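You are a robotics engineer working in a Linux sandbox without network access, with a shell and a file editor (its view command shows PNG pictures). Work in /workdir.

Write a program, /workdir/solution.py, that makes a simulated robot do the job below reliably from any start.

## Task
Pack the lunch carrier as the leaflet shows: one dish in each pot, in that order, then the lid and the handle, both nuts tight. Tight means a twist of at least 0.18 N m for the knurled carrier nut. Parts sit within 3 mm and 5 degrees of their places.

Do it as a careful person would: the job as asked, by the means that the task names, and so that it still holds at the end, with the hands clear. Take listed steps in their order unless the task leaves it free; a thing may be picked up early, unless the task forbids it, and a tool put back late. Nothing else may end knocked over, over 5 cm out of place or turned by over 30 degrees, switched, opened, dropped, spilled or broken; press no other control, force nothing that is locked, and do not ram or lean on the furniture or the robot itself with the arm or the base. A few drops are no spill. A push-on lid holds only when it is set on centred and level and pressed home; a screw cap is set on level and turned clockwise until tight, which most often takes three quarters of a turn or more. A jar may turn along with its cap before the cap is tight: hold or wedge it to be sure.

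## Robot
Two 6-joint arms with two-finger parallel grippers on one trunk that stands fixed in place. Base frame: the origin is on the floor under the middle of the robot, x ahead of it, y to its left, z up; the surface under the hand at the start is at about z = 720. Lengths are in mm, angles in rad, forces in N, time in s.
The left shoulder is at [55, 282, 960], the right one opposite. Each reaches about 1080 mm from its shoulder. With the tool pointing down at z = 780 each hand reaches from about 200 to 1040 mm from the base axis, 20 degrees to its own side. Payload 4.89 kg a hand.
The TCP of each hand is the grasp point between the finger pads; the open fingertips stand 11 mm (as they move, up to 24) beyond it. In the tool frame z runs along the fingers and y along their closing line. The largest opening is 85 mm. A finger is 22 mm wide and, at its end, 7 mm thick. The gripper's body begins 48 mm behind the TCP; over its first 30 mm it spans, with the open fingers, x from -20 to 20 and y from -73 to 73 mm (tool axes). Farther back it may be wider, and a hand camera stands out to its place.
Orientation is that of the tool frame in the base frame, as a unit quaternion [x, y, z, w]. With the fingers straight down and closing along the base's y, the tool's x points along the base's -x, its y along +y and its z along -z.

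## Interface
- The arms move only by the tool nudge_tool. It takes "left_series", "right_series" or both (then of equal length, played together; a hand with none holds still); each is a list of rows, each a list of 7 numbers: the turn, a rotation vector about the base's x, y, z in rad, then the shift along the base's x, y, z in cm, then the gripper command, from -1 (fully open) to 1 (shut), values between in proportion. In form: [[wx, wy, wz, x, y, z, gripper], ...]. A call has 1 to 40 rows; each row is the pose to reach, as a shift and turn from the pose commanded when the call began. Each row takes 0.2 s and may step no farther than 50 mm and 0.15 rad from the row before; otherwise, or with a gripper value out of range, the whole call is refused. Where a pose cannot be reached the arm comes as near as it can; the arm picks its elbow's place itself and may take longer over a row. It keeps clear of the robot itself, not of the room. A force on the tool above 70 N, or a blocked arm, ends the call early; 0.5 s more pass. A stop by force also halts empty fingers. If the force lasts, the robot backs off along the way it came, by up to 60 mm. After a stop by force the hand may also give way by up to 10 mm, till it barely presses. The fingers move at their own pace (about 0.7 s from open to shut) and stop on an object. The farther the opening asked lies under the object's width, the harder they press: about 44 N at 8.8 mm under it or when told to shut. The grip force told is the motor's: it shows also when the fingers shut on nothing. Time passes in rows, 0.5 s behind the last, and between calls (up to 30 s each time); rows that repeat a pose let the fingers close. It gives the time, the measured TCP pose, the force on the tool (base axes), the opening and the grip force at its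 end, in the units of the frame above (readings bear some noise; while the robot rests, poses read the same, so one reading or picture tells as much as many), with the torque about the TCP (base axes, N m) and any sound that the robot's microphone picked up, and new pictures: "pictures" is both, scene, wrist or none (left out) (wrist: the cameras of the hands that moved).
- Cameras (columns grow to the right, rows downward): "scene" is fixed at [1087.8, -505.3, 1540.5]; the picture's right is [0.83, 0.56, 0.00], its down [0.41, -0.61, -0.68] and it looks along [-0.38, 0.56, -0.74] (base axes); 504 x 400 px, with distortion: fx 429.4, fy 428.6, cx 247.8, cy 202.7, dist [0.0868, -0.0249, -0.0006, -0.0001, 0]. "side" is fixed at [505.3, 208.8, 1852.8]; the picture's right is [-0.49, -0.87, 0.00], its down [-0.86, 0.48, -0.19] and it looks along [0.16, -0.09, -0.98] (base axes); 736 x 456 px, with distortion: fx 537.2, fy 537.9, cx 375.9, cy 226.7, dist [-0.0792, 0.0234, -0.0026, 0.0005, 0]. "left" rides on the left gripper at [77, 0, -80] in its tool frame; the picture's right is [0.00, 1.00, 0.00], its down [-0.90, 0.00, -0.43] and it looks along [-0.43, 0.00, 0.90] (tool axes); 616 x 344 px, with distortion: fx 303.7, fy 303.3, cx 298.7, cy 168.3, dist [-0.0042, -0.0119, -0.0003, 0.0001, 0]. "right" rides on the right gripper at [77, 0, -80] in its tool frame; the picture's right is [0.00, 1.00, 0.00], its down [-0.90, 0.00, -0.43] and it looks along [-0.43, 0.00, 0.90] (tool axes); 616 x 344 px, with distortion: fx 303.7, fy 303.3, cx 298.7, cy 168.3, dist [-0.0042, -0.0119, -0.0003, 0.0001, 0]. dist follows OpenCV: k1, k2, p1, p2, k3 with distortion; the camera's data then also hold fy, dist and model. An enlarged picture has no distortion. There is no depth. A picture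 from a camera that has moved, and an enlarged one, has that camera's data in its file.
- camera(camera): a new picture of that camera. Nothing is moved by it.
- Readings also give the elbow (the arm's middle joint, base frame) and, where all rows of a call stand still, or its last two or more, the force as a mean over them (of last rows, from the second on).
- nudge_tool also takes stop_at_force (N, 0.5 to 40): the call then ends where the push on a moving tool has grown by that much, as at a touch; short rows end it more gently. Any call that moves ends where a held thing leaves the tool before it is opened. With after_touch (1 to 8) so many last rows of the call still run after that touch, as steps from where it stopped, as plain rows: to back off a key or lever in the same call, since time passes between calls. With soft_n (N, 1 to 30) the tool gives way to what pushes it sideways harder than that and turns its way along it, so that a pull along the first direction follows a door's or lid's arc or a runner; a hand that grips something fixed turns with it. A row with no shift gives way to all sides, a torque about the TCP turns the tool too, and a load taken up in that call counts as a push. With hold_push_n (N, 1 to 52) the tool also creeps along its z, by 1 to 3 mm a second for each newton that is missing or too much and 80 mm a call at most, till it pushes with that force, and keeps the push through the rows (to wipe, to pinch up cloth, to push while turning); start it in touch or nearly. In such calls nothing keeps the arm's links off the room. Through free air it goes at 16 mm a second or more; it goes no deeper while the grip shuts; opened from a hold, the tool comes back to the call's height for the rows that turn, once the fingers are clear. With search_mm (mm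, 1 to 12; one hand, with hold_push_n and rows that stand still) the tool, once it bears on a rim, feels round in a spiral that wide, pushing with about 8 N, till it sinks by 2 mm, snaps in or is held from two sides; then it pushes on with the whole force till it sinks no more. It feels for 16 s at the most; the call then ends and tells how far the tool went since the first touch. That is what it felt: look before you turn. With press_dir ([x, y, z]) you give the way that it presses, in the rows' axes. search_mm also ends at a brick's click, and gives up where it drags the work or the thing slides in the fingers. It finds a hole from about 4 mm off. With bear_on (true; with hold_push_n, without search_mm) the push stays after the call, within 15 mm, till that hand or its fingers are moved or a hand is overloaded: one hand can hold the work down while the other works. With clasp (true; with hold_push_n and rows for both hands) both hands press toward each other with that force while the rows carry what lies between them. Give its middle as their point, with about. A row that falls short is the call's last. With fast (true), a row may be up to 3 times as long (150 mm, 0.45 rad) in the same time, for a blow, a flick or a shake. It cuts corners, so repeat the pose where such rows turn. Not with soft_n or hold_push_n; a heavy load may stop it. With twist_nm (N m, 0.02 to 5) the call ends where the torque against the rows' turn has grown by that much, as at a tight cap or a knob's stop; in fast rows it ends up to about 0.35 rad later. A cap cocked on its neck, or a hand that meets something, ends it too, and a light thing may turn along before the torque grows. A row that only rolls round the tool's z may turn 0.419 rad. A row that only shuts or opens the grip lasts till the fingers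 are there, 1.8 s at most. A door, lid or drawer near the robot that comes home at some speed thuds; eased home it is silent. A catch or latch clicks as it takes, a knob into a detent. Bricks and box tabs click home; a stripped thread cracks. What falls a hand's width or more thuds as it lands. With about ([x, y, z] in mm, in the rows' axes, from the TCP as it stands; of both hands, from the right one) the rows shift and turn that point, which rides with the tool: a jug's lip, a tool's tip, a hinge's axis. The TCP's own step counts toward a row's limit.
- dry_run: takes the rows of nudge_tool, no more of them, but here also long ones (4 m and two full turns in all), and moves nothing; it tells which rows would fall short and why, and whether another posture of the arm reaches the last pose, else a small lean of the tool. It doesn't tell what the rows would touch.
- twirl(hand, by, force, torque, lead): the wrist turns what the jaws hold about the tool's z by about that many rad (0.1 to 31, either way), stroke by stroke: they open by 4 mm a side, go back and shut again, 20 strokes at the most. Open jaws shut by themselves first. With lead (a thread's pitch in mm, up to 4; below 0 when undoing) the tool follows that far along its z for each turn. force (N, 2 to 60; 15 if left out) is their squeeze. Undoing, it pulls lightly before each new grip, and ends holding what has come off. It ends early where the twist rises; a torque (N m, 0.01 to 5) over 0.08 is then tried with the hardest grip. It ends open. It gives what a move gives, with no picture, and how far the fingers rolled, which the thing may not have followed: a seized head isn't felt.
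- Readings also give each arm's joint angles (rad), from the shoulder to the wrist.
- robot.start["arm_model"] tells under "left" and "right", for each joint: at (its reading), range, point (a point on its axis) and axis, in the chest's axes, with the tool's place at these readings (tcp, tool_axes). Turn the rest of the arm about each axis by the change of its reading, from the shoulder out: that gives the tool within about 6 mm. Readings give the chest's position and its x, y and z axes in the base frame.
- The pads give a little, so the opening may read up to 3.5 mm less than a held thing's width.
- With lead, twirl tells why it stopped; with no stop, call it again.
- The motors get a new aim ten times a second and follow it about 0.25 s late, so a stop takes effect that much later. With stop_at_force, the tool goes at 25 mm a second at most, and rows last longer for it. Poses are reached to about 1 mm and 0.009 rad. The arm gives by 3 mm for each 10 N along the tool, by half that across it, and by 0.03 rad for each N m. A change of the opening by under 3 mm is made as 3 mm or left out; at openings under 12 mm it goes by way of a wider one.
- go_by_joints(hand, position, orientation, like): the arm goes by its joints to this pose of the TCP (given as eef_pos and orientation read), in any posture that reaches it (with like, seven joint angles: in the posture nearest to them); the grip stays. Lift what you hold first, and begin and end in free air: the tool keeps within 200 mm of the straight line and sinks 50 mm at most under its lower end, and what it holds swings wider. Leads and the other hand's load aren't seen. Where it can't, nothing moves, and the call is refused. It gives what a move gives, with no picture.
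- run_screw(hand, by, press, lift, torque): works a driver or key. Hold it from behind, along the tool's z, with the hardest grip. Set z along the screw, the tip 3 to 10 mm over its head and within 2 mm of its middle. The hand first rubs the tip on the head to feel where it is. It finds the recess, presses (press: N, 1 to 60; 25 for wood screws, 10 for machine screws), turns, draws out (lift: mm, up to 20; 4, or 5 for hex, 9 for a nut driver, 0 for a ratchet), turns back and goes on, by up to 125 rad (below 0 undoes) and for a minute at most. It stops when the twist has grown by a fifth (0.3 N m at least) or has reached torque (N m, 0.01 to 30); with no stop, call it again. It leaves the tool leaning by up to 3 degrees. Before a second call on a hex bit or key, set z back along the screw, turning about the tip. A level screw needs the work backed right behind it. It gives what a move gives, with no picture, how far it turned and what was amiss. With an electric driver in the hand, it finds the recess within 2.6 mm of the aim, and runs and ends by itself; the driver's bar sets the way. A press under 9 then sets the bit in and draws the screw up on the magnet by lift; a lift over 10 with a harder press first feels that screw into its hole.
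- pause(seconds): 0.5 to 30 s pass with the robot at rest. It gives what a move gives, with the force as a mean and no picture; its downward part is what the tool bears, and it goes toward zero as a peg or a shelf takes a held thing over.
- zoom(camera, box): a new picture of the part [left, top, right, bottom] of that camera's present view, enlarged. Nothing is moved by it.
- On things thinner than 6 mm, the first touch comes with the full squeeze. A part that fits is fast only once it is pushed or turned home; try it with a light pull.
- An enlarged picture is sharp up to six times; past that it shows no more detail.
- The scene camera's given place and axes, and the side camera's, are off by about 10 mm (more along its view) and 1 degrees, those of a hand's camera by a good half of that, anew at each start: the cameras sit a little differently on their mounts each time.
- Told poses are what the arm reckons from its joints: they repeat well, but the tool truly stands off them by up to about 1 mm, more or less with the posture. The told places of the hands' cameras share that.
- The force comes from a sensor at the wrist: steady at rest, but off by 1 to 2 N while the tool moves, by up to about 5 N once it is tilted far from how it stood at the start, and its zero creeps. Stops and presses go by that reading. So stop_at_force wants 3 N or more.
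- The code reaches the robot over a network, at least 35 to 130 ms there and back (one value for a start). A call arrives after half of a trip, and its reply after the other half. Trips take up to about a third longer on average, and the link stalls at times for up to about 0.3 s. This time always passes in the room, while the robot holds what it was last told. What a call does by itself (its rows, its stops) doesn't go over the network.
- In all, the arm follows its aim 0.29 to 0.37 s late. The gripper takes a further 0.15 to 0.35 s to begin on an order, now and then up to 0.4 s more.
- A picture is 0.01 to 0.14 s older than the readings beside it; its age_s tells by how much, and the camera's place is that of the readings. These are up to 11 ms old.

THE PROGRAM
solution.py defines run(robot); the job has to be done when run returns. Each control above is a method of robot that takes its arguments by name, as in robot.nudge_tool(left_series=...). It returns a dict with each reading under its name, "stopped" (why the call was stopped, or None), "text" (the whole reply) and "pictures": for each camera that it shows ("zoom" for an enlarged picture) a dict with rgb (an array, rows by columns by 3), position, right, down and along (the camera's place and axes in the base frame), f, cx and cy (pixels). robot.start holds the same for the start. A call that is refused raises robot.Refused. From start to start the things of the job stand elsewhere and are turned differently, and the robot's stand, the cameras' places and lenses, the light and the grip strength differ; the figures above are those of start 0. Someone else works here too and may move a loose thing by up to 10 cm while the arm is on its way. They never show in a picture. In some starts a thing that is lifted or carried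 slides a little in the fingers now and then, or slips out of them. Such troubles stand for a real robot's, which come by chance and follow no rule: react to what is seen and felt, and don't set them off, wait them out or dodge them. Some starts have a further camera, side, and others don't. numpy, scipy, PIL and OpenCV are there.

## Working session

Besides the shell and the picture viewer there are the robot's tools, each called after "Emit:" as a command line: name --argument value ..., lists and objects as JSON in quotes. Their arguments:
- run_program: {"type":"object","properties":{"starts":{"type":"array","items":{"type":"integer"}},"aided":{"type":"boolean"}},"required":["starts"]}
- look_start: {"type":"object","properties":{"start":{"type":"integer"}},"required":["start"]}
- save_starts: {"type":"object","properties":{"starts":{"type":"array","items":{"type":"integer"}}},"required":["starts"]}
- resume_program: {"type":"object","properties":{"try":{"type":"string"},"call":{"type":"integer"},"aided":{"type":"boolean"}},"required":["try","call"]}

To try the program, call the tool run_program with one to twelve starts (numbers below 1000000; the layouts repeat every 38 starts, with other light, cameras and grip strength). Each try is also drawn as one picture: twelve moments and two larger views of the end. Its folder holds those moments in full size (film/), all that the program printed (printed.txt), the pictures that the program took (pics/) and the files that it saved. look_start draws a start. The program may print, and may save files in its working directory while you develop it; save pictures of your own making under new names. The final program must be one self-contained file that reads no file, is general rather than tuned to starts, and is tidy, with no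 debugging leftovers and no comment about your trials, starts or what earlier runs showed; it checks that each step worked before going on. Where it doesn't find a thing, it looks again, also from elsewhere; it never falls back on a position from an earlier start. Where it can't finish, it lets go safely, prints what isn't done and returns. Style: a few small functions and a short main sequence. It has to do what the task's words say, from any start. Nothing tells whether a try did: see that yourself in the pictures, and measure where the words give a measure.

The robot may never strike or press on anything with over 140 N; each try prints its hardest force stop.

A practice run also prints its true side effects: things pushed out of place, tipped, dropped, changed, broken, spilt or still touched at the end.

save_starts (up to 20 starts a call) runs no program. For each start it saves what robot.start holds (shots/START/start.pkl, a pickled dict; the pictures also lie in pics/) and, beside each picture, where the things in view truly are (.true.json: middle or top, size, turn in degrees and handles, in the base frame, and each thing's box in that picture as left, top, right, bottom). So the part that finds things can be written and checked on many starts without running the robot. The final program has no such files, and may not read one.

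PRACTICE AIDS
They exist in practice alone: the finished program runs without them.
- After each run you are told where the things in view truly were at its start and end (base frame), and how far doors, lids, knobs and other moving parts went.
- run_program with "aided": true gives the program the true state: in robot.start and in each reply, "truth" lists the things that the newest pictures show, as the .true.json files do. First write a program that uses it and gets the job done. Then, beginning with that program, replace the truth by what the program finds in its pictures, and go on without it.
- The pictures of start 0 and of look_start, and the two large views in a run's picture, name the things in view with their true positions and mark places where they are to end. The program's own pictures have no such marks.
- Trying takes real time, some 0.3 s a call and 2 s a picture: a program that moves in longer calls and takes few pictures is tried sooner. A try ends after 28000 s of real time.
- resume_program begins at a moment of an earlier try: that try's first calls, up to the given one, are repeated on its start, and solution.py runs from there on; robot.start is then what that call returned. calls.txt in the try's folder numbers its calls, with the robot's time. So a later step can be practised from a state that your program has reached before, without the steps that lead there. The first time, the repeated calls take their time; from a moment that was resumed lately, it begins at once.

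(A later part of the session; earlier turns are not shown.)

```bash
cd /workdir && cat src/d_job.py
```

```text
# ---------------------------------------------------------------- knowing where things are

SURVEY = {'left': (320, 110), 'right': (-440, -270, -90)}       # the y of each survey picture
STEREO = ((-50, -90), (-50, 90)), ((15, -45), (-125, 45))       # pairs of stations about a part


class Table:
    """The two hands and all the parts, with what is known of their places."""

    def __init__(self, robot):
        self.hands = [Hand(robot, side) for side in ('left', 'right')]
        self.frame, self.lid, self.handle = Part(FRAME), Part(LID), Part(HANDLE)
        self.pots, self.nuts = [Part(POT) for _ in DISHES], [Part(NUT), Part(NUT)]
        self.dishes = [Part(kind) for kind in DISHES]
        self.parts = [self.frame, *self.pots, self.lid, self.handle, *self.dishes[::-1], *self.nuts]
        self.flat_places = []

    def others(self, part):
        return [other for other in self.parts if other is not part and other.known]

    def call_on(self, hand):
        """Gets the other hand out of this one's way."""
        for other in self.hands:
            if other is not hand:
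                other.park()

    def survey(self, round):
        views = []
        for hand in self.hands:
            self.call_on(hand)
            for y in SURVEY[hand.side]:
                hand.travel(hand.eased(tool((600 + 70 * round, y - 35 * round * hand.out, 1100), 0, 0.1 + 0.1 * round)))
                views.append(hand.look())
            if hand.wood is None:
                hand.wood = wood_colour([view for view in views if view.hand is hand])
        return views

    def calibrate(self, views):
        """Each hand's camera is checked on a pot or the lid, one that stands near the robot."""
        marks = [(kind, foot) for kind, count in ((POT, 5), (LID, 1))
                 for foot in islice(sightings(kind, views, BOARD), count) if foot[1] < 330]
        for hand in self.hands[::-1]:
            self.call_on(hand)
            marks.sort(key=lambda mark: norm(mark[1][:2] - (550, 250 * hand.out)))
            if not any(hand.calibrate(*mark) for mark in marks[:3]):
                raise Trouble(f'the {hand.side} camera could not be calibrated')

    def stack(self, part):
        """The parts that are on this one's rods."""
        return [other for other in self.parts if other.on is part and other.kind.entry is not None]

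    def mark(self, part):
        """What the part is told by: a loaded frame by its topmost pot, lid or handle."""
        return max((other for other in self.stack(part) if other.kind.eared),
                   key=lambda other: other.local[2, 3], default=part)

    def fit_carrier(self, views, T, free):
        """Fits the frame together with its stack, which has some play and so counts for less."""
        stack = self.stack(self.frame)
        carrier = replace(FRAME, pieces=FRAME.pieces + [replace(piece, T=part.local @ piece.T, weight=0.3)
                                                        for part in stack for piece in part.kind.pieces])
        for view in views:
            view.behind([other for other in self.others(self.frame) if other not in stack])
        T = fit(carrier, views, T, free=free)
        return T, match(carrier, views, T)

    def measure(self, part, views):
        """The part's pose in these views, and how well it matches."""
        mark, guess = self.mark(part), part.T
        T, score = recognise(mark.kind, [view.behind(self.others(mark)) for view in views], mark.T,
                             0.8 if mark.kind is POT else 0.85)
        if mark is part:
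            return T, score
        T = pose((*T[:2, 3], guess[2, 3]), heading(nearest_spin(FRAME, T, guess)) * Z)
        return max((self.fit_carrier(views, start, (0, 0, 1, 1, 1, 1))
                    for start in (guess, T, T @ turned(0.05), T @ turned(-0.05))), key=lambda result: result[1])

    def examine(self, part, hand=None, pairs=STEREO):
        """Measures the part from two sides, near where it is thought to be. Gives the views if it is there."""
        x, y, _ = part.middle
        hand = hand or min(self.hands, key=lambda hand: norm(hand.shoulder - part.middle))
        self.call_on(hand)
        tall = part.points[:, 2].max() > 800        # then the hand leans, or its fingers would hide the top
        middle = np.array([min(x, 900) + 25 * tall, min(y, 240), SAFE_HEIGHT + 75.0 * tall])     # clear of the wall
        lean = min((y - middle[1]) / 500, 0.6), -0.25 * tall
        excess = max(hand.stretch(tool(middle + (-50, -90 * hand.out, 0), *lean)) - LONGEST, 0)
        middle[:2] += min(excess, 60) * unit(hand.shoulder[:2] - middle[:2])
        for pair in pairs:
            views = []
            stations = [tool(middle + (*step, 0), *lean) for step in pair]
            for station in sorted(stations, key=lambda T: distance(T, hand.T)):
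                hand.travel(hand.eased(station))
                views.append(hand.look(np.vstack([part.points, self.mark(part).points]), 22))
            T, score = self.measure(part, views)
            twins = [other for other in self.others(part) if other.kind is part.kind and distance(other.T, T) < 15]
            if score > GOOD_MATCH and plausible(part.kind, views, T) and not twins:
                part.T = nearest_spin(part.kind, T, part.T)
                return views
        return None

    def spot(self, part, views):
        """Examines the likeliest places in the survey till the part is found."""
        mark = self.mark(part)
        rise = 0 if mark is part else mark.local[2, 3]
        taken = [other.middle[:2] for other in self.others(part) if other.on is not part]
        feet = sightings(mark.kind, views, BOARD + rise)
        for foot in islice((foot for foot in feet if all(norm(foot[:2] - t) > 30 for t in taken)), 5):
            part.on, part.local = None, pose(foot - rise * Z)
            with suppress(Trouble):
                if self.examine(part, pairs=STEREO[:1]):
                    return True
        part.local = None
        return False

    def find(self, parts, views=None):
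        for round in range(3):
            views = views or self.survey(round)
            parts, views = [part for part in parts if not self.spot(part, views)], None
            if not parts:
                return
        raise GiveUp(f'the {parts[0].kind.name} is not to be found')

    def see(self, part, hand=None):
        """Measures the part anew. If it has gone it is looked for, and the step in hand starts over."""
        views = self.examine(part, hand)
        if not views:
            if part.seat is not None:
                part.on, part.local = None, self.frame.T @ part.seat
            if part.seat is None or not self.examine(part, pairs=STEREO[:1]):
                self.find([part])
            raise Trouble(f'the {part.kind.name} was not where it had been')
        return views

    def take_stock(self):
        views = self.survey(0)
        self.calibrate(views)
        self.find(self.parts, views)
        self.pots.sort(key=lambda pot: distance(pot.T, self.frame.T))
        self.nuts.sort(key=lambda nut: nut.T[1, 3])
        feet = [part.T[:3, 3] for part in self.parts
                if part.kind not in DISHES and tilt(part.T) < 0.01 and abs(part.T[2, 3] - BOARD) < 4]
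        self.flat_places = feet + [place for ends in combinations(feet, 2) for place in np.linspace(*ends, 7)[1:-1]]


# ---------------------------------------------------------------- moving the parts

APPROACH, LIFT = 70, 40
PEEK = {LID: (-25, 0, 0), HANDLE: (0, 25, 0)}       # tool shifts that bring a rod into sight past the part
NUDGES = (0, 0), (1.1, 0), (-1.1, 0), (0, 1.1), (0, -1.1), (2.2, 0), (-2.2, 0)      # along the tool's x and y


def awkwardness(hand, part, solids, T, grasp, rise):
    """The cost of holding the part at T by this grasp and lifting it; infinite where that cannot be done."""
    at = T @ grasp
    strain = hand.strain(at)
    if strain == math.inf or max(hand.stretch(backed(at, APPROACH)), hand.stretch(raised(at, rise))) > LONGEST:
        return math.inf
    points, wrist = gripper(part.kind.grip.loose)[1], hand.wrist(at)
    heights = apply(at, points)[:, 2]
    floor = np.where(points[:, 2] > -30, apply(T, part.kind.points)[:, 2].min() + 1.5, BOARD + 12)
    if (heights < floor).any() or wrist[:, 2].min() < BOARD + 80:
        return math.inf
    swept = np.vstack([apply(backed(at, length), points) for length in (0, APPROACH / 2, APPROACH)])
    room = min(clearance(solids, swept[swept[:, 2] < SAFE_HEIGHT - 30]), clearance(solids, wrist) - 60)
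    return strain + 8 / room if room > 1 else math.inf


def plan(table, part, goals, rise, daring):
    """The best hand and grasp to bring the part to one of the goals: (hand, grasp, start, goal)."""
    kind, options = part.kind, []
    starts, ends = ([T @ turned(a) for T in poses for a in around(kind.spins)] for poses in ([part.T], goals))
    at_start, at_end = (solids_of([other for other in table.others(part) if other.on is not part
                                   and min(distance(other.T, T) for T in poses) < 380]) for poses in ([part.T], goals))

    def best(poses, solids, lift):
        costs = [awkwardness(hand, part, solids, T, grasp, lift) + daring * np.random.random() for T in poses]
        return min(costs), int(np.argmin(costs))

    for hand in table.hands:
        for swivel, spin, lean, axis in kind.grip.ways:
            grasp = kind.grip.pose(swivel, spin, lean, axis)
            take, start = best(starts, at_start, LIFT)
            leave, end = best(ends, at_end, rise) if take < math.inf else (math.inf, 0)
            options.append((take + leave + 2 * abs(lean) + 3 * abs(math.sin(swivel)), hand, grasp, starts[start], ends[end]))
    cost, *choice = min(options, key=lambda option: option[0])
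    return choice if cost < math.inf else None


def take(table, hand, part, grasp, start):
    kind, part.T = part.kind, start
    views = table.see(part, hand)
    if distance(part.T, start) > 8 or norm(rotvec(inv(start) @ part.T)) > 0.25:
        raise Trouble(f'the {kind.name} has shifted')
    room = clearance(solids_of(table.others(part)), apply(part.T @ grasp, gripper(kind.grip.wide)[1]))
    hand.grip(kind.grip.wide if room > 3 else kind.grip.loose)
    hand.travel(backed(part.T @ grasp, APPROACH))
    views.append(hand.look(part.points).behind(table.others(part)))
    T, score = recognise(kind, views, part.T, 0.7)
    T = nearest_spin(kind, T, part.T)
    if score < FAIR_MATCH or distance(T, part.T) > 8 or norm(rotvec(inv(T) @ part.T)) > 0.25:
        raise Trouble(f'the {kind.name} has shifted')
    part.T = part.home = T
    hand.go(backed(T @ grasp, 32))
    if hand.go(T @ grasp, step=3, touch=4) and distance(hand.T, T @ grasp) > 3:
        raise Trouble(f'the fingers met something beside the {kind.name}')
    if kind in DISHES:
        hand.pinch(kind.grip, kind.grip.force + 0.3 * part.slips)
    else:
        hand.grip(kind.grip.squeeze)
    if not hand.holds(kind):
        raise Trouble(f'the fingers missed the {kind.name}')
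    part.rest_on(hand)
    hand.load = part


def pick(table, hand, part, grasp, start):
    take(table, hand, part, grasp, start)
    hand.go(raised(hand.T, LIFT), step=10)


def held_pose(part, view):
    """How the part sits in the fingers."""
    kind, eye = part.kind, view.eye[:3, 3]
    free = 1, 1, kind in (POT, LID), 1, 1, 1
    T = max((fit(kind, [view], start, free=free) for start in (part.T, align(kind, [view], part.T, 24))),
            key=lambda T: match(kind, [view], T))
    if kind.eared:
        T = polish(kind, [view], T, free)
    if match(kind, [view], T, 3 if kind in DISHES else None) < FAIR_MATCH:
        raise Trouble(f'the {kind.name} has slipped')
    if kind not in DISHES:
        return T
    # A squeezed dish looks smaller, so only a clear change of its bearing counts; it stays midway between the fingers.
    slide, across = eye + unit(apply(T, kind.middle) - eye) * norm(part.middle - eye) - part.middle, part.on.T[:3, 1]
    slide -= (slide @ across) * across
    return pose(slide * (norm(slide) > 2.5)) @ part.T


def check_load(table, hand, part):
    """Measures how the part sits in the fingers and where the frame's rods stand, in one picture."""
    view, sideways = hand.look(), (0, 0, 0, 1, 1, 0)
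    part.T = held_pose(part, view)
    T, score = table.fit_carrier([view], table.frame.T, sideways)
    if score < FAIR_MATCH:
        raise Trouble('the frame has shifted')
    view.behind(table.others(table.frame))
    table.frame.T = fit(replace(FRAME, pieces=THREADS), [view], T, (4, 3, 2, 2), sideways)


def hover_height(seat):
    """How far above its seat a part is clear of the rods."""
    return ROD_TOP + 14 - seat[2, 3]


def insert(table, hand, part, seat):
    """Lowers the held part along the rods to its seat, a pose in the frame."""
    frame, kind = table.frame, part.kind
    hover = hover_height(seat) + 32 * (kind is NUT)     # from nearer, a nut would hide its rod

    def aim(lift, nudge=(0, 0)):
        return raised(frame.T @ seat @ inv(part.local), lift) @ pose((*nudge, 0))

    def lift():
        return (inv(frame.T) @ part.T)[2, 3] - seat[2, 3]

    if kind in DISHES:
        free, stages = 36, [(6, 4), (0, 1.5)]
    else:
        meeting = ROD_TOP - seat[2, 3] - kind.entry
        free, stages = meeting + 4, [(meeting - 5, 0.7), (5, 5), (-8, 1.5)]
    for nudge in NUDGES:
        hand.travel(hand.eased(aim(hover) @ pose(PEEK.get(kind, (0, 0, 0)))))
        check_load(table, hand, part)
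        hand.go(hand.eased(aim(hover - 4, nudge)))
        hand.go(aim(free, nudge), step=20)
        for height, step in stages:
            if hand.go(aim(height, nudge), step, touch=4):
                break
        if kind is NUT and lift() > 2.5:
            hand.feel()
        if lift() < 2.5 and (kind is not NUT or lift() > -3.5):     # beside its rod, a nut goes deeper
            return
        if hand.go(raised(hand.T, max(free - lift(), 0)), step=4, touch=7):     # it has caught, and is not to be forced
            return
        hand.go(hand.eased(raised(hand.T, hover - lift())), step=10)
    raise Trouble(f'the {kind.name} does not go home')


def set_down(hand, part, place):
    """Lowers the held part till it stands at this pose, or touches something."""
    goal = place @ inv(part.local)
    hand.travel(raised(goal, LIFT))
    if not hand.go(raised(goal, 8), step=4, touch=4):
        hand.go(raised(goal, -2), step=1.5, touch=3)


def release(hand, onto=None):
    part, hand.load = hand.load, None
    hand.grip(part.kind.grip.loose)
    part.rest_on(onto)
    hand.go(raised(hand.T, 35), step=12)
    hand.go(hand.aloft(hand.T))
    hand.grip(85)


def let_go(table):
    """Puts back what a hand still holds, and raises the hands."""
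    for hand in table.hands:
        part = hand.load
        if part and hand.holds(part.kind):
            set_down(hand, part, part.home)
            release(hand)
        elif part:
            part.on, part.local, hand.load = None, pose((*part.T[:2, 3], BOARD), rotvec(part.home)), None
            part.slips += 1
        if hand.T[2, 3] < SAFE_HEIGHT - 5:
            if hand.force > EMPTY:
                hand.grip(min(hand.width + 8, 85))
            hand.go(backed(hand.T, 25), step=10)
            hand.go(hand.aloft(hand.T))
        hand.grip(85)


def seated(table, part, slack):
    """A dish has room in its pot, and is allowed this much slack."""
    M = inv(table.frame.T @ part.seat) @ part.T
    if part.kind in DISHES:
        return norm(M[:2, 3]) < slack and abs(M[2, 3]) < 5 and tilt(M) < 0.25
    return norm(M[:2, 3]) < 3 and abs(M[2, 3]) < 3 and tilt(M) < 0.14


def resting(kind, place, lean, bearing):
    T = turned(bearing) @ turned(lean, Y)
    return pose(place - apply(T, kind.points)[:, 2].min() * Z) @ T


def free_places(table, part):
    """A few places on the board with room for the part, those that both hands reach first."""
    solids, places = solids_of(table.others(part)), []
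    room = np.vstack([part.kind.points @ turned(a)[:3, :3] for a in around(4)])
    for place in sorted(table.flat_places, key=lambda place: max(hand.stretch(tool(place)) for hand in table.hands)):
        if all(norm(place - other) > 70 for other in places) and clearance(solids, place + room) > 10:
            places.append(place)
    return places[:6]


def restage(table, part, daring):
    """Stands the part in a better place: upright or, if it is a nut that lies far over, more nearly so."""
    kind, places, choice = part.kind, free_places(table, part), None
    for lean in (0, 0.85, 1.57, 1.7, 1.8) if kind is NUT else (0,):
        bearings = around(6) if lean else around(4)[2:3 + kind.eared]
        goals = [resting(kind, place, lean, bearing) for place in places for bearing in bearings][:12]
        choice = choice or goals and plan(table, part, goals, LIFT, daring)
    if not choice:
        raise Trouble(f'no way to grasp the {kind.name}')
    hand, grasp, start, end = choice
    pick(table, hand, part, grasp, start)
    set_down(hand, part, end)
    release(hand)
    return hand


def carry(table, part, daring):
    """Brings the part to its seat, or restages it if no grasp serves both ends."""
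    rise = LIFT if part.kind in DISHES else hover_height(part.seat)      # a dish may lean on its way down
    choice = plan(table, part, [table.frame.T @ part.seat], rise, daring)
    if not choice:
        return restage(table, part, daring)
    hand, grasp, start, end = choice
    seat = inv(table.frame.T) @ end
    table.see(table.frame, hand)
    pick(table, hand, part, grasp, start)
    insert(table, hand, part, seat)
    release(hand, table.frame)
    part.local = seat
    return hand


def pack(table, part, seat):
    """Works at the part till it is seen in its seat."""
    part.seat, hand, troubles = seat, None, 0
    for attempt in range(12):
        try:
            if attempt:
                let_go(table)
                table.see(table.frame, hand)
                table.see(part, hand)
            if seated(table, part, 2.5 if attempt < 3 else 25):
                part.rest_on(table.frame)
                part.local = nearest_spin(part.kind, seat, part.local)
                return
            hand = carry(table, part, 0.7 * troubles)
        except Trouble as trouble:
            print(f'Trying again: {trouble}.')
            hand, troubles = None, troubles + 1
    raise GiveUp(f'the {part.kind.name} could not be put in its place')


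def stacking_list(table):
    """The leaflet's order: each part with its seat in the frame."""
    for level, (pot, food) in enumerate(zip(table.pots, table.dishes)):
        yield pot, pose((POT_SEAT + level * POT_STEP) * Z)
        yield food, pose((POT_SEAT + level * POT_STEP + POT_FLOOR) * Z)
    yield table.lid, pose(LID_SEAT * Z)
    yield table.handle, pose(HANDLE_SEAT * Z)
```

```bash
cd /workdir && cat src/b_sight.py src/e_nuts.py src/f_main.py
```

```text
# ---------------------------------------------------------------- seeing

WORK_AREA, CELL = ((460, 1080), (-560, 700)), 3     # where parts are looked for, and how finely
GOOD_MATCH, FAIR_MATCH = 0.6, 0.5


def camera_pose(picture):
    axes = Rotation.from_matrix(np.column_stack([picture[k] for k in ('right', 'down', 'along')]))
    return pose(picture['position'], axes.as_rotvec())


class View:
    """One undistorted picture of a hand camera, as log colour ratios and log brightness."""

    def __init__(self, picture, hand):
        red, green, blue = cv2.split(cv2.GaussianBlur(np.log(picture['rgb'].astype(np.float32) + 12), (0, 0), 1))
        self.colour = cv2.merge([red - green, blue - green, (red + green + blue) / 3])
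        self.f, self.centre = picture['f'], np.array([picture['cx'], picture['cy']])
        self.hand, self.told = hand, camera_pose(picture)
        self.hidden_by = self.fingers = tubes(gripper(round(hand.width))[0][:12], hand.T)

    def behind(self, parts):
        """This view, minding what these parts hide."""
        self.hidden_by = np.vstack([self.fingers, solids_of(parts)])
        return self

    @property
    def eye(self):
        return self.told @ self.hand.mount

    def pixels(self, seen):
        return seen[..., :2] / np.maximum(seen[..., 2:], 1) * self.f + self.centre

    def project(self, points):
        return self.pixels(apply(inv(self.eye), points))

    def contains(self, pixels):
        return np.all((pixels > 3) & (pixels < np.array(self.colour.shape[1::-1]) - 4), axis=-1)

    def sample(self, pixels):
        return cv2.remap(self.colour, pixels.astype(np.float32), None, cv2.INTER_LINEAR,
                         borderMode=cv2.BORDER_REPLICATE)


def contours(kind, M, view):
    """Points on the part's outlines and rings, each with its normal in the picture, weight and piece."""
    eye, found = inv(M)[:3, 3], [np.zeros((0, 7))]
    for index, piece in enumerate(kind.pieces):
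        loops = [(ring, 1) for ring, facing in piece.loops if unit(eye - ring[0]) @ facing > 0.15]
        if piece.outline:
            hull = cv2.convexHull(view.pixels(apply(M, piece.skin)).astype(np.float32), returnPoints=False)
            loops.append((piece.skin[hull.ravel()], piece.outline))
        for loop, weight in loops:
            loop = np.vstack([loop, loop[:1]])
            steps = np.diff(view.pixels(apply(M, loop)), axis=0)
            arc = np.r_[0, np.cumsum(norm(steps, axis=1) + 1e-6)]
            count = int(np.clip(arc[-1] / 8, 18, 64))
            at = (np.arange(count) + 0.5) * arc[-1] / count
            found.append(np.column_stack([np.interp(at, arc, column) for column in loop.T] + [
                unit(steps[np.searchsorted(arc, at) - 1]) @ [[0, -1], [1, 0]],
                np.full(count, weight * piece.weight), np.full(count, index)]))
    return np.vstack(found)


def trace(kind, T, view):
    """The part's edges that this view should show: points, pixels, normals and weights."""
    rows = contours(kind, inv(view.eye) @ T, view)
    points = apply(T, rows[:, :3])
    pixels = view.project(points)
    hidden = blocked(np.vstack([tubes(kind.pieces, T), view.hidden_by]), view.eye[:3, 3], points)
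    hidden[rows[:, 6].astype(int), np.arange(len(rows))] = False
    keep = ~hidden.any(axis=0) & view.contains(pixels)
    return rows[keep, :3], pixels[keep], rows[keep, 3:5], rows[keep, 5]


def contrast(kind, step):
    return norm(step * np.float32([1.5, 1.5, kind.shading]), axis=-1)


def nearest_edges(kind, view, pixels, normals, reach):
    """For each point, the offset along its normal of a strong edge near it, and that edge's strength."""
    s = np.arange(-reach - 1, reach + 1.01, 0.5)
    line = pixels[:, None] + s[:, None] * normals[:, None]
    profile = sum(view.sample(line + k * normals[:, None, ::-1] * [1, -1]) for k in (-2, 0, 2)) / 3
    slope, s = contrast(kind, profile[:, 2:] - profile[:, :-2]), s[2:-2]
    before, here, after = slope[:, :-2], slope[:, 1:-1], slope[:, 2:]
    peaks = np.where((here >= before) & (here > after), here, 0)
    best = np.arange(len(pixels)), np.argmax(np.sqrt(peaks) * np.exp(-(s / reach) ** 2), axis=1)
    bend = np.minimum((before - 2 * here + after)[best], -1e-9)
    return s[best[1]] + np.clip(0.25 * (before - after)[best] / bend, -0.5, 0.5), peaks[best]


def fit(kind, views, T, reaches=(9, 6, 5, 4, 3, 2), free=(1,) * 6, with_mount=False):
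    """Moves T, and perhaps the camera's mount, till the part's edges lie on those in the views.

    free tells which turns and shifts of T, in the part's axes, are allowed.
    """
    for reach in reaches:
        stiffness = np.diag(np.where(np.r_[free, [with_mount] * 6], np.tile([40] * 3 + [0.03] * 3, 2), 1e12))
        pull = np.zeros(12)
        for view in views:
            points, pixels, normals, weights = trace(kind, T, view)
            if len(points) < 6:
                continue
            offsets, strengths = nearest_edges(kind, view, pixels, normals, reach)
            M = inv(view.eye) @ T
            seen = apply(M, points)
            g = np.column_stack([normals, -np.sum(normals * seen[:, :2], 1) / seen[:, 2]]) * view.f / seen[:, 2:]
            h = g @ M[:3, :3]
            J = np.hstack([np.cross(points, h), h, -np.cross(seen, g), -g])
            weights = weights * np.minimum(strengths / 0.08, 1) / (1 + (offsets / (0.35 * reach)) ** 2)
            stiffness += J.T @ (J * weights[:, None])
            pull += J.T @ (weights * offsets)
        step = np.linalg.solve(stiffness, pull)
        T = T @ pose(step[3:6], step[:3])
        if with_mount:
            views[0].hand.mount = views[0].hand.mount @ pose(step[9:], step[6:9])
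    return T


def match(kind, views, T, slack=None):
    """The share of the part's edges that lie on an edge of the picture, in the worst view."""
    shares = []
    for view in views:
        _, pixels, normals, weights = trace(kind, T, view)
        if len(pixels) < 8:
            return 0
        offsets, strengths = nearest_edges(kind, view, pixels, normals, 4)
        hits = np.minimum(strengths / 0.04, 1) / (1 + (offsets / (slack or kind.slack)) ** 4)
        shares.append(np.average(hits, weights=weights))
    return min(shares)


def polish(kind, views, first, free=(1,) * 6):
    """Shakes a fit loose from neighbouring edges: of many fits from nearby, the sharpest is kept."""
    T, best = first, match(kind, views, first, 1)
    for size in (1, 2.5) * 30:
        turn, shift = (size * np.random.normal(size=6) * free).reshape(2, 3)
        start = T @ turned(heading(inv(T) @ first)) @ pose(shift, turn / kind.radius)
        shaken = fit(kind, views, start, (5 + 2 * size, 5, 3, 2, 2), free)
        score = match(kind, views, shaken, 1)
        if score > best:
            best, T = score, shaken
    return T


def best_shift(kind, T, view, reach):
    """The shift in pixels that lays the part's edges best on those of the picture."""
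    _, pixels, normals, _ = trace(kind, T, view)
    if len(pixels) < 6:
        return np.zeros(2)
    some, s = slice(None, None, 1 + len(pixels) // 110), np.arange(-reach, reach + 1, 2.0)
    shifts = np.stack(np.meshgrid(s, s), axis=-1).reshape(-1, 1, 2)
    outer, inner = (view.sample(shifts + (pixels + k * normals)[some]) for k in (1.5, -1.5))
    return shifts[np.argmax(np.minimum(contrast(kind, outer - inner), 0.25).mean(axis=1)), 0]


def align(kind, views, T, reach=48, with_mount=False):
    """A coarse fit from farther off, by shifting only."""
    middle, mount = apply(T, kind.middle), views[0].hand.mount
    aims = [view.project(middle) + best_shift(kind, T, view, reach) for view in views]

    def misses(p):
        change = pose(p[3:6], p[6:] / 100) if with_mount else np.eye(4)
        return np.concatenate([view.pixels(apply(inv(view.eye @ change), middle + p[:3])) - aim
                               for view, aim in zip(views, aims)] + [p * np.repeat([0.2, 0.2, 2], 3)])

    p = least_squares(misses, np.zeros(9)).x
    if with_mount:
        views[0].hand.mount = mount @ pose(p[3:6], p[6:] / 100)
    return pose(p[:3]) @ T


def best_spin(kind, views, T):
    """T turned about its own axis till the ears or rods lie on edges."""
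    def evidence(spun):
        total = 0
        for view in views:
            _, pixels, normals, _ = trace(kind, spun, view)
            line = pixels[:, None] + np.array([-2.5, 2.5])[:, None] * normals[:, None]
            ends = view.sample(line) if len(line) else np.zeros((1, 2, 3))
            total += np.minimum(contrast(kind, ends[:, 1] - ends[:, 0]), 0.25).mean()
        return total
    return max((T @ turned(a / 2) for a in around(72)), key=evidence)


def postures(kind):
    """The ways in which the part may lie, the likeliest first."""
    if kind in (FRAME, HANDLE):
        return [turned(a / 2) for a in around(48 if kind is HANDLE else 12)]
    tilts = {NUT: [0.3, 0.72, 1.1, 1.57, math.pi], DISHES[2]: [0.4, 0.9, 1.3]}.get(kind, [0.2, 0.45])
    return [np.eye(4)] + [turned(a) @ turned(lean, X) for lean in tilts for a in around(8)]


def nearest_spin(kind, T, wanted):
    """The pose that looks like T and is turned most like the wanted one."""
    angle = heading(inv(T) @ wanted)
    return T @ turned(round(angle / math.pi) * math.pi if kind.eared else angle)


def settle(kind, views, T):
    """The final fit. What may as well stand level is taken to stand level."""
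    T = fit(kind, views, T, (6, 4, 3, 2))
    level = fit(kind, views, levelled(T, kind.middle), (6, 4, 3, 2), (0, 0, 1, 1, 1, 1))
    return level if match(kind, views, level) > match(kind, views, T) - 0.04 else T


def recognise(kind, views, guess, enough):
    """The best pose of such a part near the guess, and how well it matches."""
    best = fit(kind, views, guess)
    score = match(kind, views, best)
    for posture in [pose(turn=rotvec(guess))] + postures(kind):
        if score > enough:
            break
        T = fit(kind, views, align(kind, views, pose(apply(guess, kind.middle)) @ posture @ pose(-kind.middle)))
        if kind.eared and kind is not HANDLE:
            T = fit(kind, views, best_spin(kind, views, T))
        share = match(kind, views, T)
        if share > score + 0.01:
            best, score = T, share
    best = settle(kind, views, best)
    return best, match(kind, views, best)


def table_map(view, height, area):
    """The picture laid flat on the plane at this height, and where it shows that plane."""
    grid = np.stack(np.meshgrid(*(np.arange(*span, CELL) for span in area), [height], indexing='ij'), axis=-1)[:, :, 0]
    pixels = view.project(grid)
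    hidden = blocked(view.fingers, view.eye[:3, 3], grid[::4, ::4].reshape(-1, 3)).any(axis=0)
    hidden = cv2.resize(hidden.reshape(grid[::4, ::4].shape[:2]).astype(np.float32), grid.shape[1::-1])
    return grid, view.sample(pixels), view.contains(pixels) & (hidden == 0)


def wood_colour(views):
    maps = [table_map(view, BOARD, ((600, 950), (-300, 450))) for view in views]
    colours = np.vstack([colour[shown] for _, colour, shown in maps])
    return np.median(colours[(colours[:, 0] > 0.05) & (colours[:, 1] < -0.1)], axis=0)


def likeness(kind, colours, view):
    spread = np.array([0.07, 0.1, 0.25]) + 0.2 * np.abs(kind.colour)
    return np.exp(-np.sum(((colours - view.hand.wood - kind.colour) / spread) ** 2, axis=-1) / 2)


def plausible(kind, views, T):
    """Whether such a part can be at T: not in the table and, if it is a small one, of the right colour."""
    if apply(T, kind.points)[:, 2].min() < BOARD - 16:
        return False
    radius, height = kind.patch
    patch = apply(T, np.vstack([circle(share * radius, height, 16) for share in (0.4, 0.7)]))
    return kind.eared or any(likeness(kind, np.median(view.sample(view.project(patch)[None])[0], axis=0), view) > 0.15
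                             for view in views)


def sightings(kind, views, foot):
    """Places where such a part's foot may be, by the colour and size of its patch, the best first."""
    radius, height = kind.patch
    r = norm(np.indices((61, 61)) - 30, axis=0) * CELL / radius
    disc, ring = (np.float32(mask / mask.sum()) for mask in (r < 0.85, (r > 1.2) & (r < 1.5)))
    best = 0
    for view in views:
        grid, colours, shown = table_map(view, foot + height, WORK_AREA)
        best = np.maximum(best, cv2.filter2D(np.float32(likeness(kind, colours, view) * shown), -1, disc - ring))
    while best.max() > 0.04:
        near = norm(grid - grid[np.unravel_index(np.argmax(best), best.shape)], axis=-1) < kind.radius
        yield np.average(grid[near], axis=0, weights=np.maximum(best[near] - best.max() / 2, 0)) - height * Z
        best[near] = 0


# ---------------------------------------------------------------- turning the nuts

STROKE = 0.5        # the fingers clear the handle within this angle, either way
SNUG, FIRM, AMPLE = 0.13, 0.24, 0.38        # twists in N m; the task asks for 0.18


class Turner:
    """A hand at a nut on its rod. It turns the nut in short strokes and holds it in between,
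    so that the carrier does not turn along with the other nut."""

    def __init__(self, table, hand, nut):
        self.handle, self.hand, self.nut = table.handle, hand, nut
        self.snug = self.tight = False
        nut.local = pose(nut.local[:3, 3]) @ turned(math.pi * (nut.local[0, 3] > 0))    # camera outward
        leans = [x * X + y * Y for x in np.linspace(-0.3, 0.3, 21) for y in np.linspace(-0.4, 0, 14)]
        self.grasp = min((NUT.grip.pose(0, 0, norm(lean), unit(lean)) for lean in leans), key=self.awkwardness)

    def awkwardness(self, grasp):
        stretch = max(self.hand.stretch(self.nut.T @ turned(a) @ grasp) for a in (-STROKE, 0, STROKE))
        return max(stretch + 5 - LONGEST, 0) + norm(grasp[:2, 2] * (30, 60))

    def at(self, angle, lift=0):
        return raised(self.nut.T @ turned(angle) @ self.grasp, lift)

    def on_thread(self, angle):
        return self.at(angle, (angle - STROKE) / math.tau * NUT_PITCH), self.hand.opening

    def measure(self, lift=0):
        """Measures the nut from both ends of the stroke."""
        hand, nut, views = self.hand, self.nut, []
        hand.grip(NUT.grip.loose)
        for angle in (-STROKE, STROKE):
            hand.travel(hand.eased(self.at(angle, lift)))
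            views.append(hand.look(nut.points, 8).behind([self.handle]))
        T = fit(NUT, views, nut.T, (6, 5, 4, 3, 2, 2), (0, 0, 0, 1, 1, 1))
        if match(NUT, views, T) < FAIR_MATCH:
            raise Trouble('a nut is not where it had been')
        nut.T = T

    def take_hold(self, opening):
        self.hand.grip(NUT.grip.loose)
        self.hand.go(self.at(STROKE))
        self.hand.grip(opening)
        if abs(self.hand.width - NUT.grip.width) > 2.5:
            raise Trouble('the fingers missed a nut')

    def arrive(self):
        self.measure(30)
        self.hand.go(self.hand.eased(self.at(0, 20)))
        if self.hand.go(self.at(0), step=3, touch=4):
            raise Trouble('the fingers met something beside a nut')
        self.measure()
        self.take_hold(NUT.grip.squeeze)

    def run_down(self):
        """One quick, light stroke, which ends where the nut comes to bear."""
        self.take_hold(NUT.grip.squeeze)
        self.snug = bool(self.hand.play([self.on_thread(a) for a in np.linspace(STROKE, -STROKE, 9)[1:]], twist_nm=SNUG))
        self.nut.local[2, 3] = max(self.nut.local[2, 3] - STROKE / math.pi * NUT_PITCH, NUT_SEAT - 1)

    def twist(self, angle):
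        self.hand.play([self.on_thread(angle)] * 5)
        return self.hand.moment[2]

    def tighten(self):
        """One slow stroke with the hardest grip. The nut is tight when it withstands the twist."""
        self.hand.grip(NUT.grip.loose)
        self.hand.go(self.at(STROKE))
        zero, twists = self.twist(STROKE), []
        self.take_hold(0)
        for angle in np.linspace(STROKE, -STROKE, 26)[1:]:
            twists.append(self.twist(angle) - zero)
            self.tight = len(twists) > 3 and (min(twists[-4:]) > FIRM or min(twists[-2:]) > AMPLE)
            if self.tight:
                return


def face_robot(table, daring):
    """Turns the carrier by its handle, if need be, so that each hand has one rod on its side."""
    frame, handle = table.frame, table.handle
    skew = heading(frame.T) % math.pi - math.pi / 2
    if abs(skew) < 0.45:
        return
    choice = plan(table, handle, [handle.T @ turned(-skew)], 0, daring)
    if not choice:
        raise Trouble('no way to grasp the handle')
    hand, grasp, start, end = choice
    take(table, hand, handle, grasp, start)
    start, held = frame.T, inv(frame.T) @ hand.T
    try:
        for angle in np.linspace(0, heading(inv(handle.T) @ end), 13)[1:]:
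            frame.T = start @ turned(angle)
            hand.go(frame.T @ held, step=3)
    finally:
        release(hand, frame)
        handle.local = nearest_spin(HANDLE, handle.seat, handle.local)
    table.see(frame)


def start_nuts(table):
    """Sets a nut on each rod."""
    left = math.copysign(1, table.frame.T[1, 0])
    for nut, side in zip(table.nuts, (-left, left)):
        if nut.on is table.frame:
            table.see(nut)
        if nut.on is not table.frame or norm(nut.local[:2, 3] - (side * ROD_X, 0)) > 4:
            pack(table, nut, pose((side * ROD_X, 0, NUT_START)))


def turn_nuts(table):
    """Both nuts go down in step, or the first would lever up the lid."""
    nuts = sorted(table.nuts, key=lambda nut: -nut.T[1, 3])
    turners = [Turner(table, hand, nut) for hand, nut in zip(table.hands, nuts)]
    table.call_on(turners[0].hand)
    try:
        for turner in turners:
            turner.arrive()
        for _ in range(55):
            for turner in turners:
                if not turner.snug:
                    turner.run_down()
                elif not turner.tight and all(each.snug for each in turners):
                    turner.tighten()
    finally:
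        for hand in table.hands:
            hand.grip(NUT.grip.loose)
    for turner in turners:
        turner.measure()
        if not turner.tight or turner.nut.local[2, 3] > NUT_SEAT + 2.5:
            raise Trouble('a nut is not down and tight')


def fasten(table):
    for attempt in range(5):
        try:
            let_go(table)
            table.see(table.frame)
            face_robot(table, 0.7 * attempt)
            start_nuts(table)
            return turn_nuts(table)
        except Trouble as trouble:
            print(f'Trying again: {trouble}.')
    raise GiveUp('the nuts could not be tightened')


def withdraw(table):
    for _ in range(3):
        try:
            let_go(table)
            for hand in table.hands:
                hand.park()
            return
        except Trouble as trouble:
            print(f'Trying again: {trouble}.')


def run(robot):
    table = Table(robot)
    try:
        table.take_stock()
        for part, seat in stacking_list(table):
            pack(table, part, seat)
        fasten(table)
        print('The carrier is packed, and both nuts are tight.')
    except (GiveUp, Trouble, robot.Refused) as reason:
        print(f'The job is not done: {reason}.')
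    withdraw(table)
```

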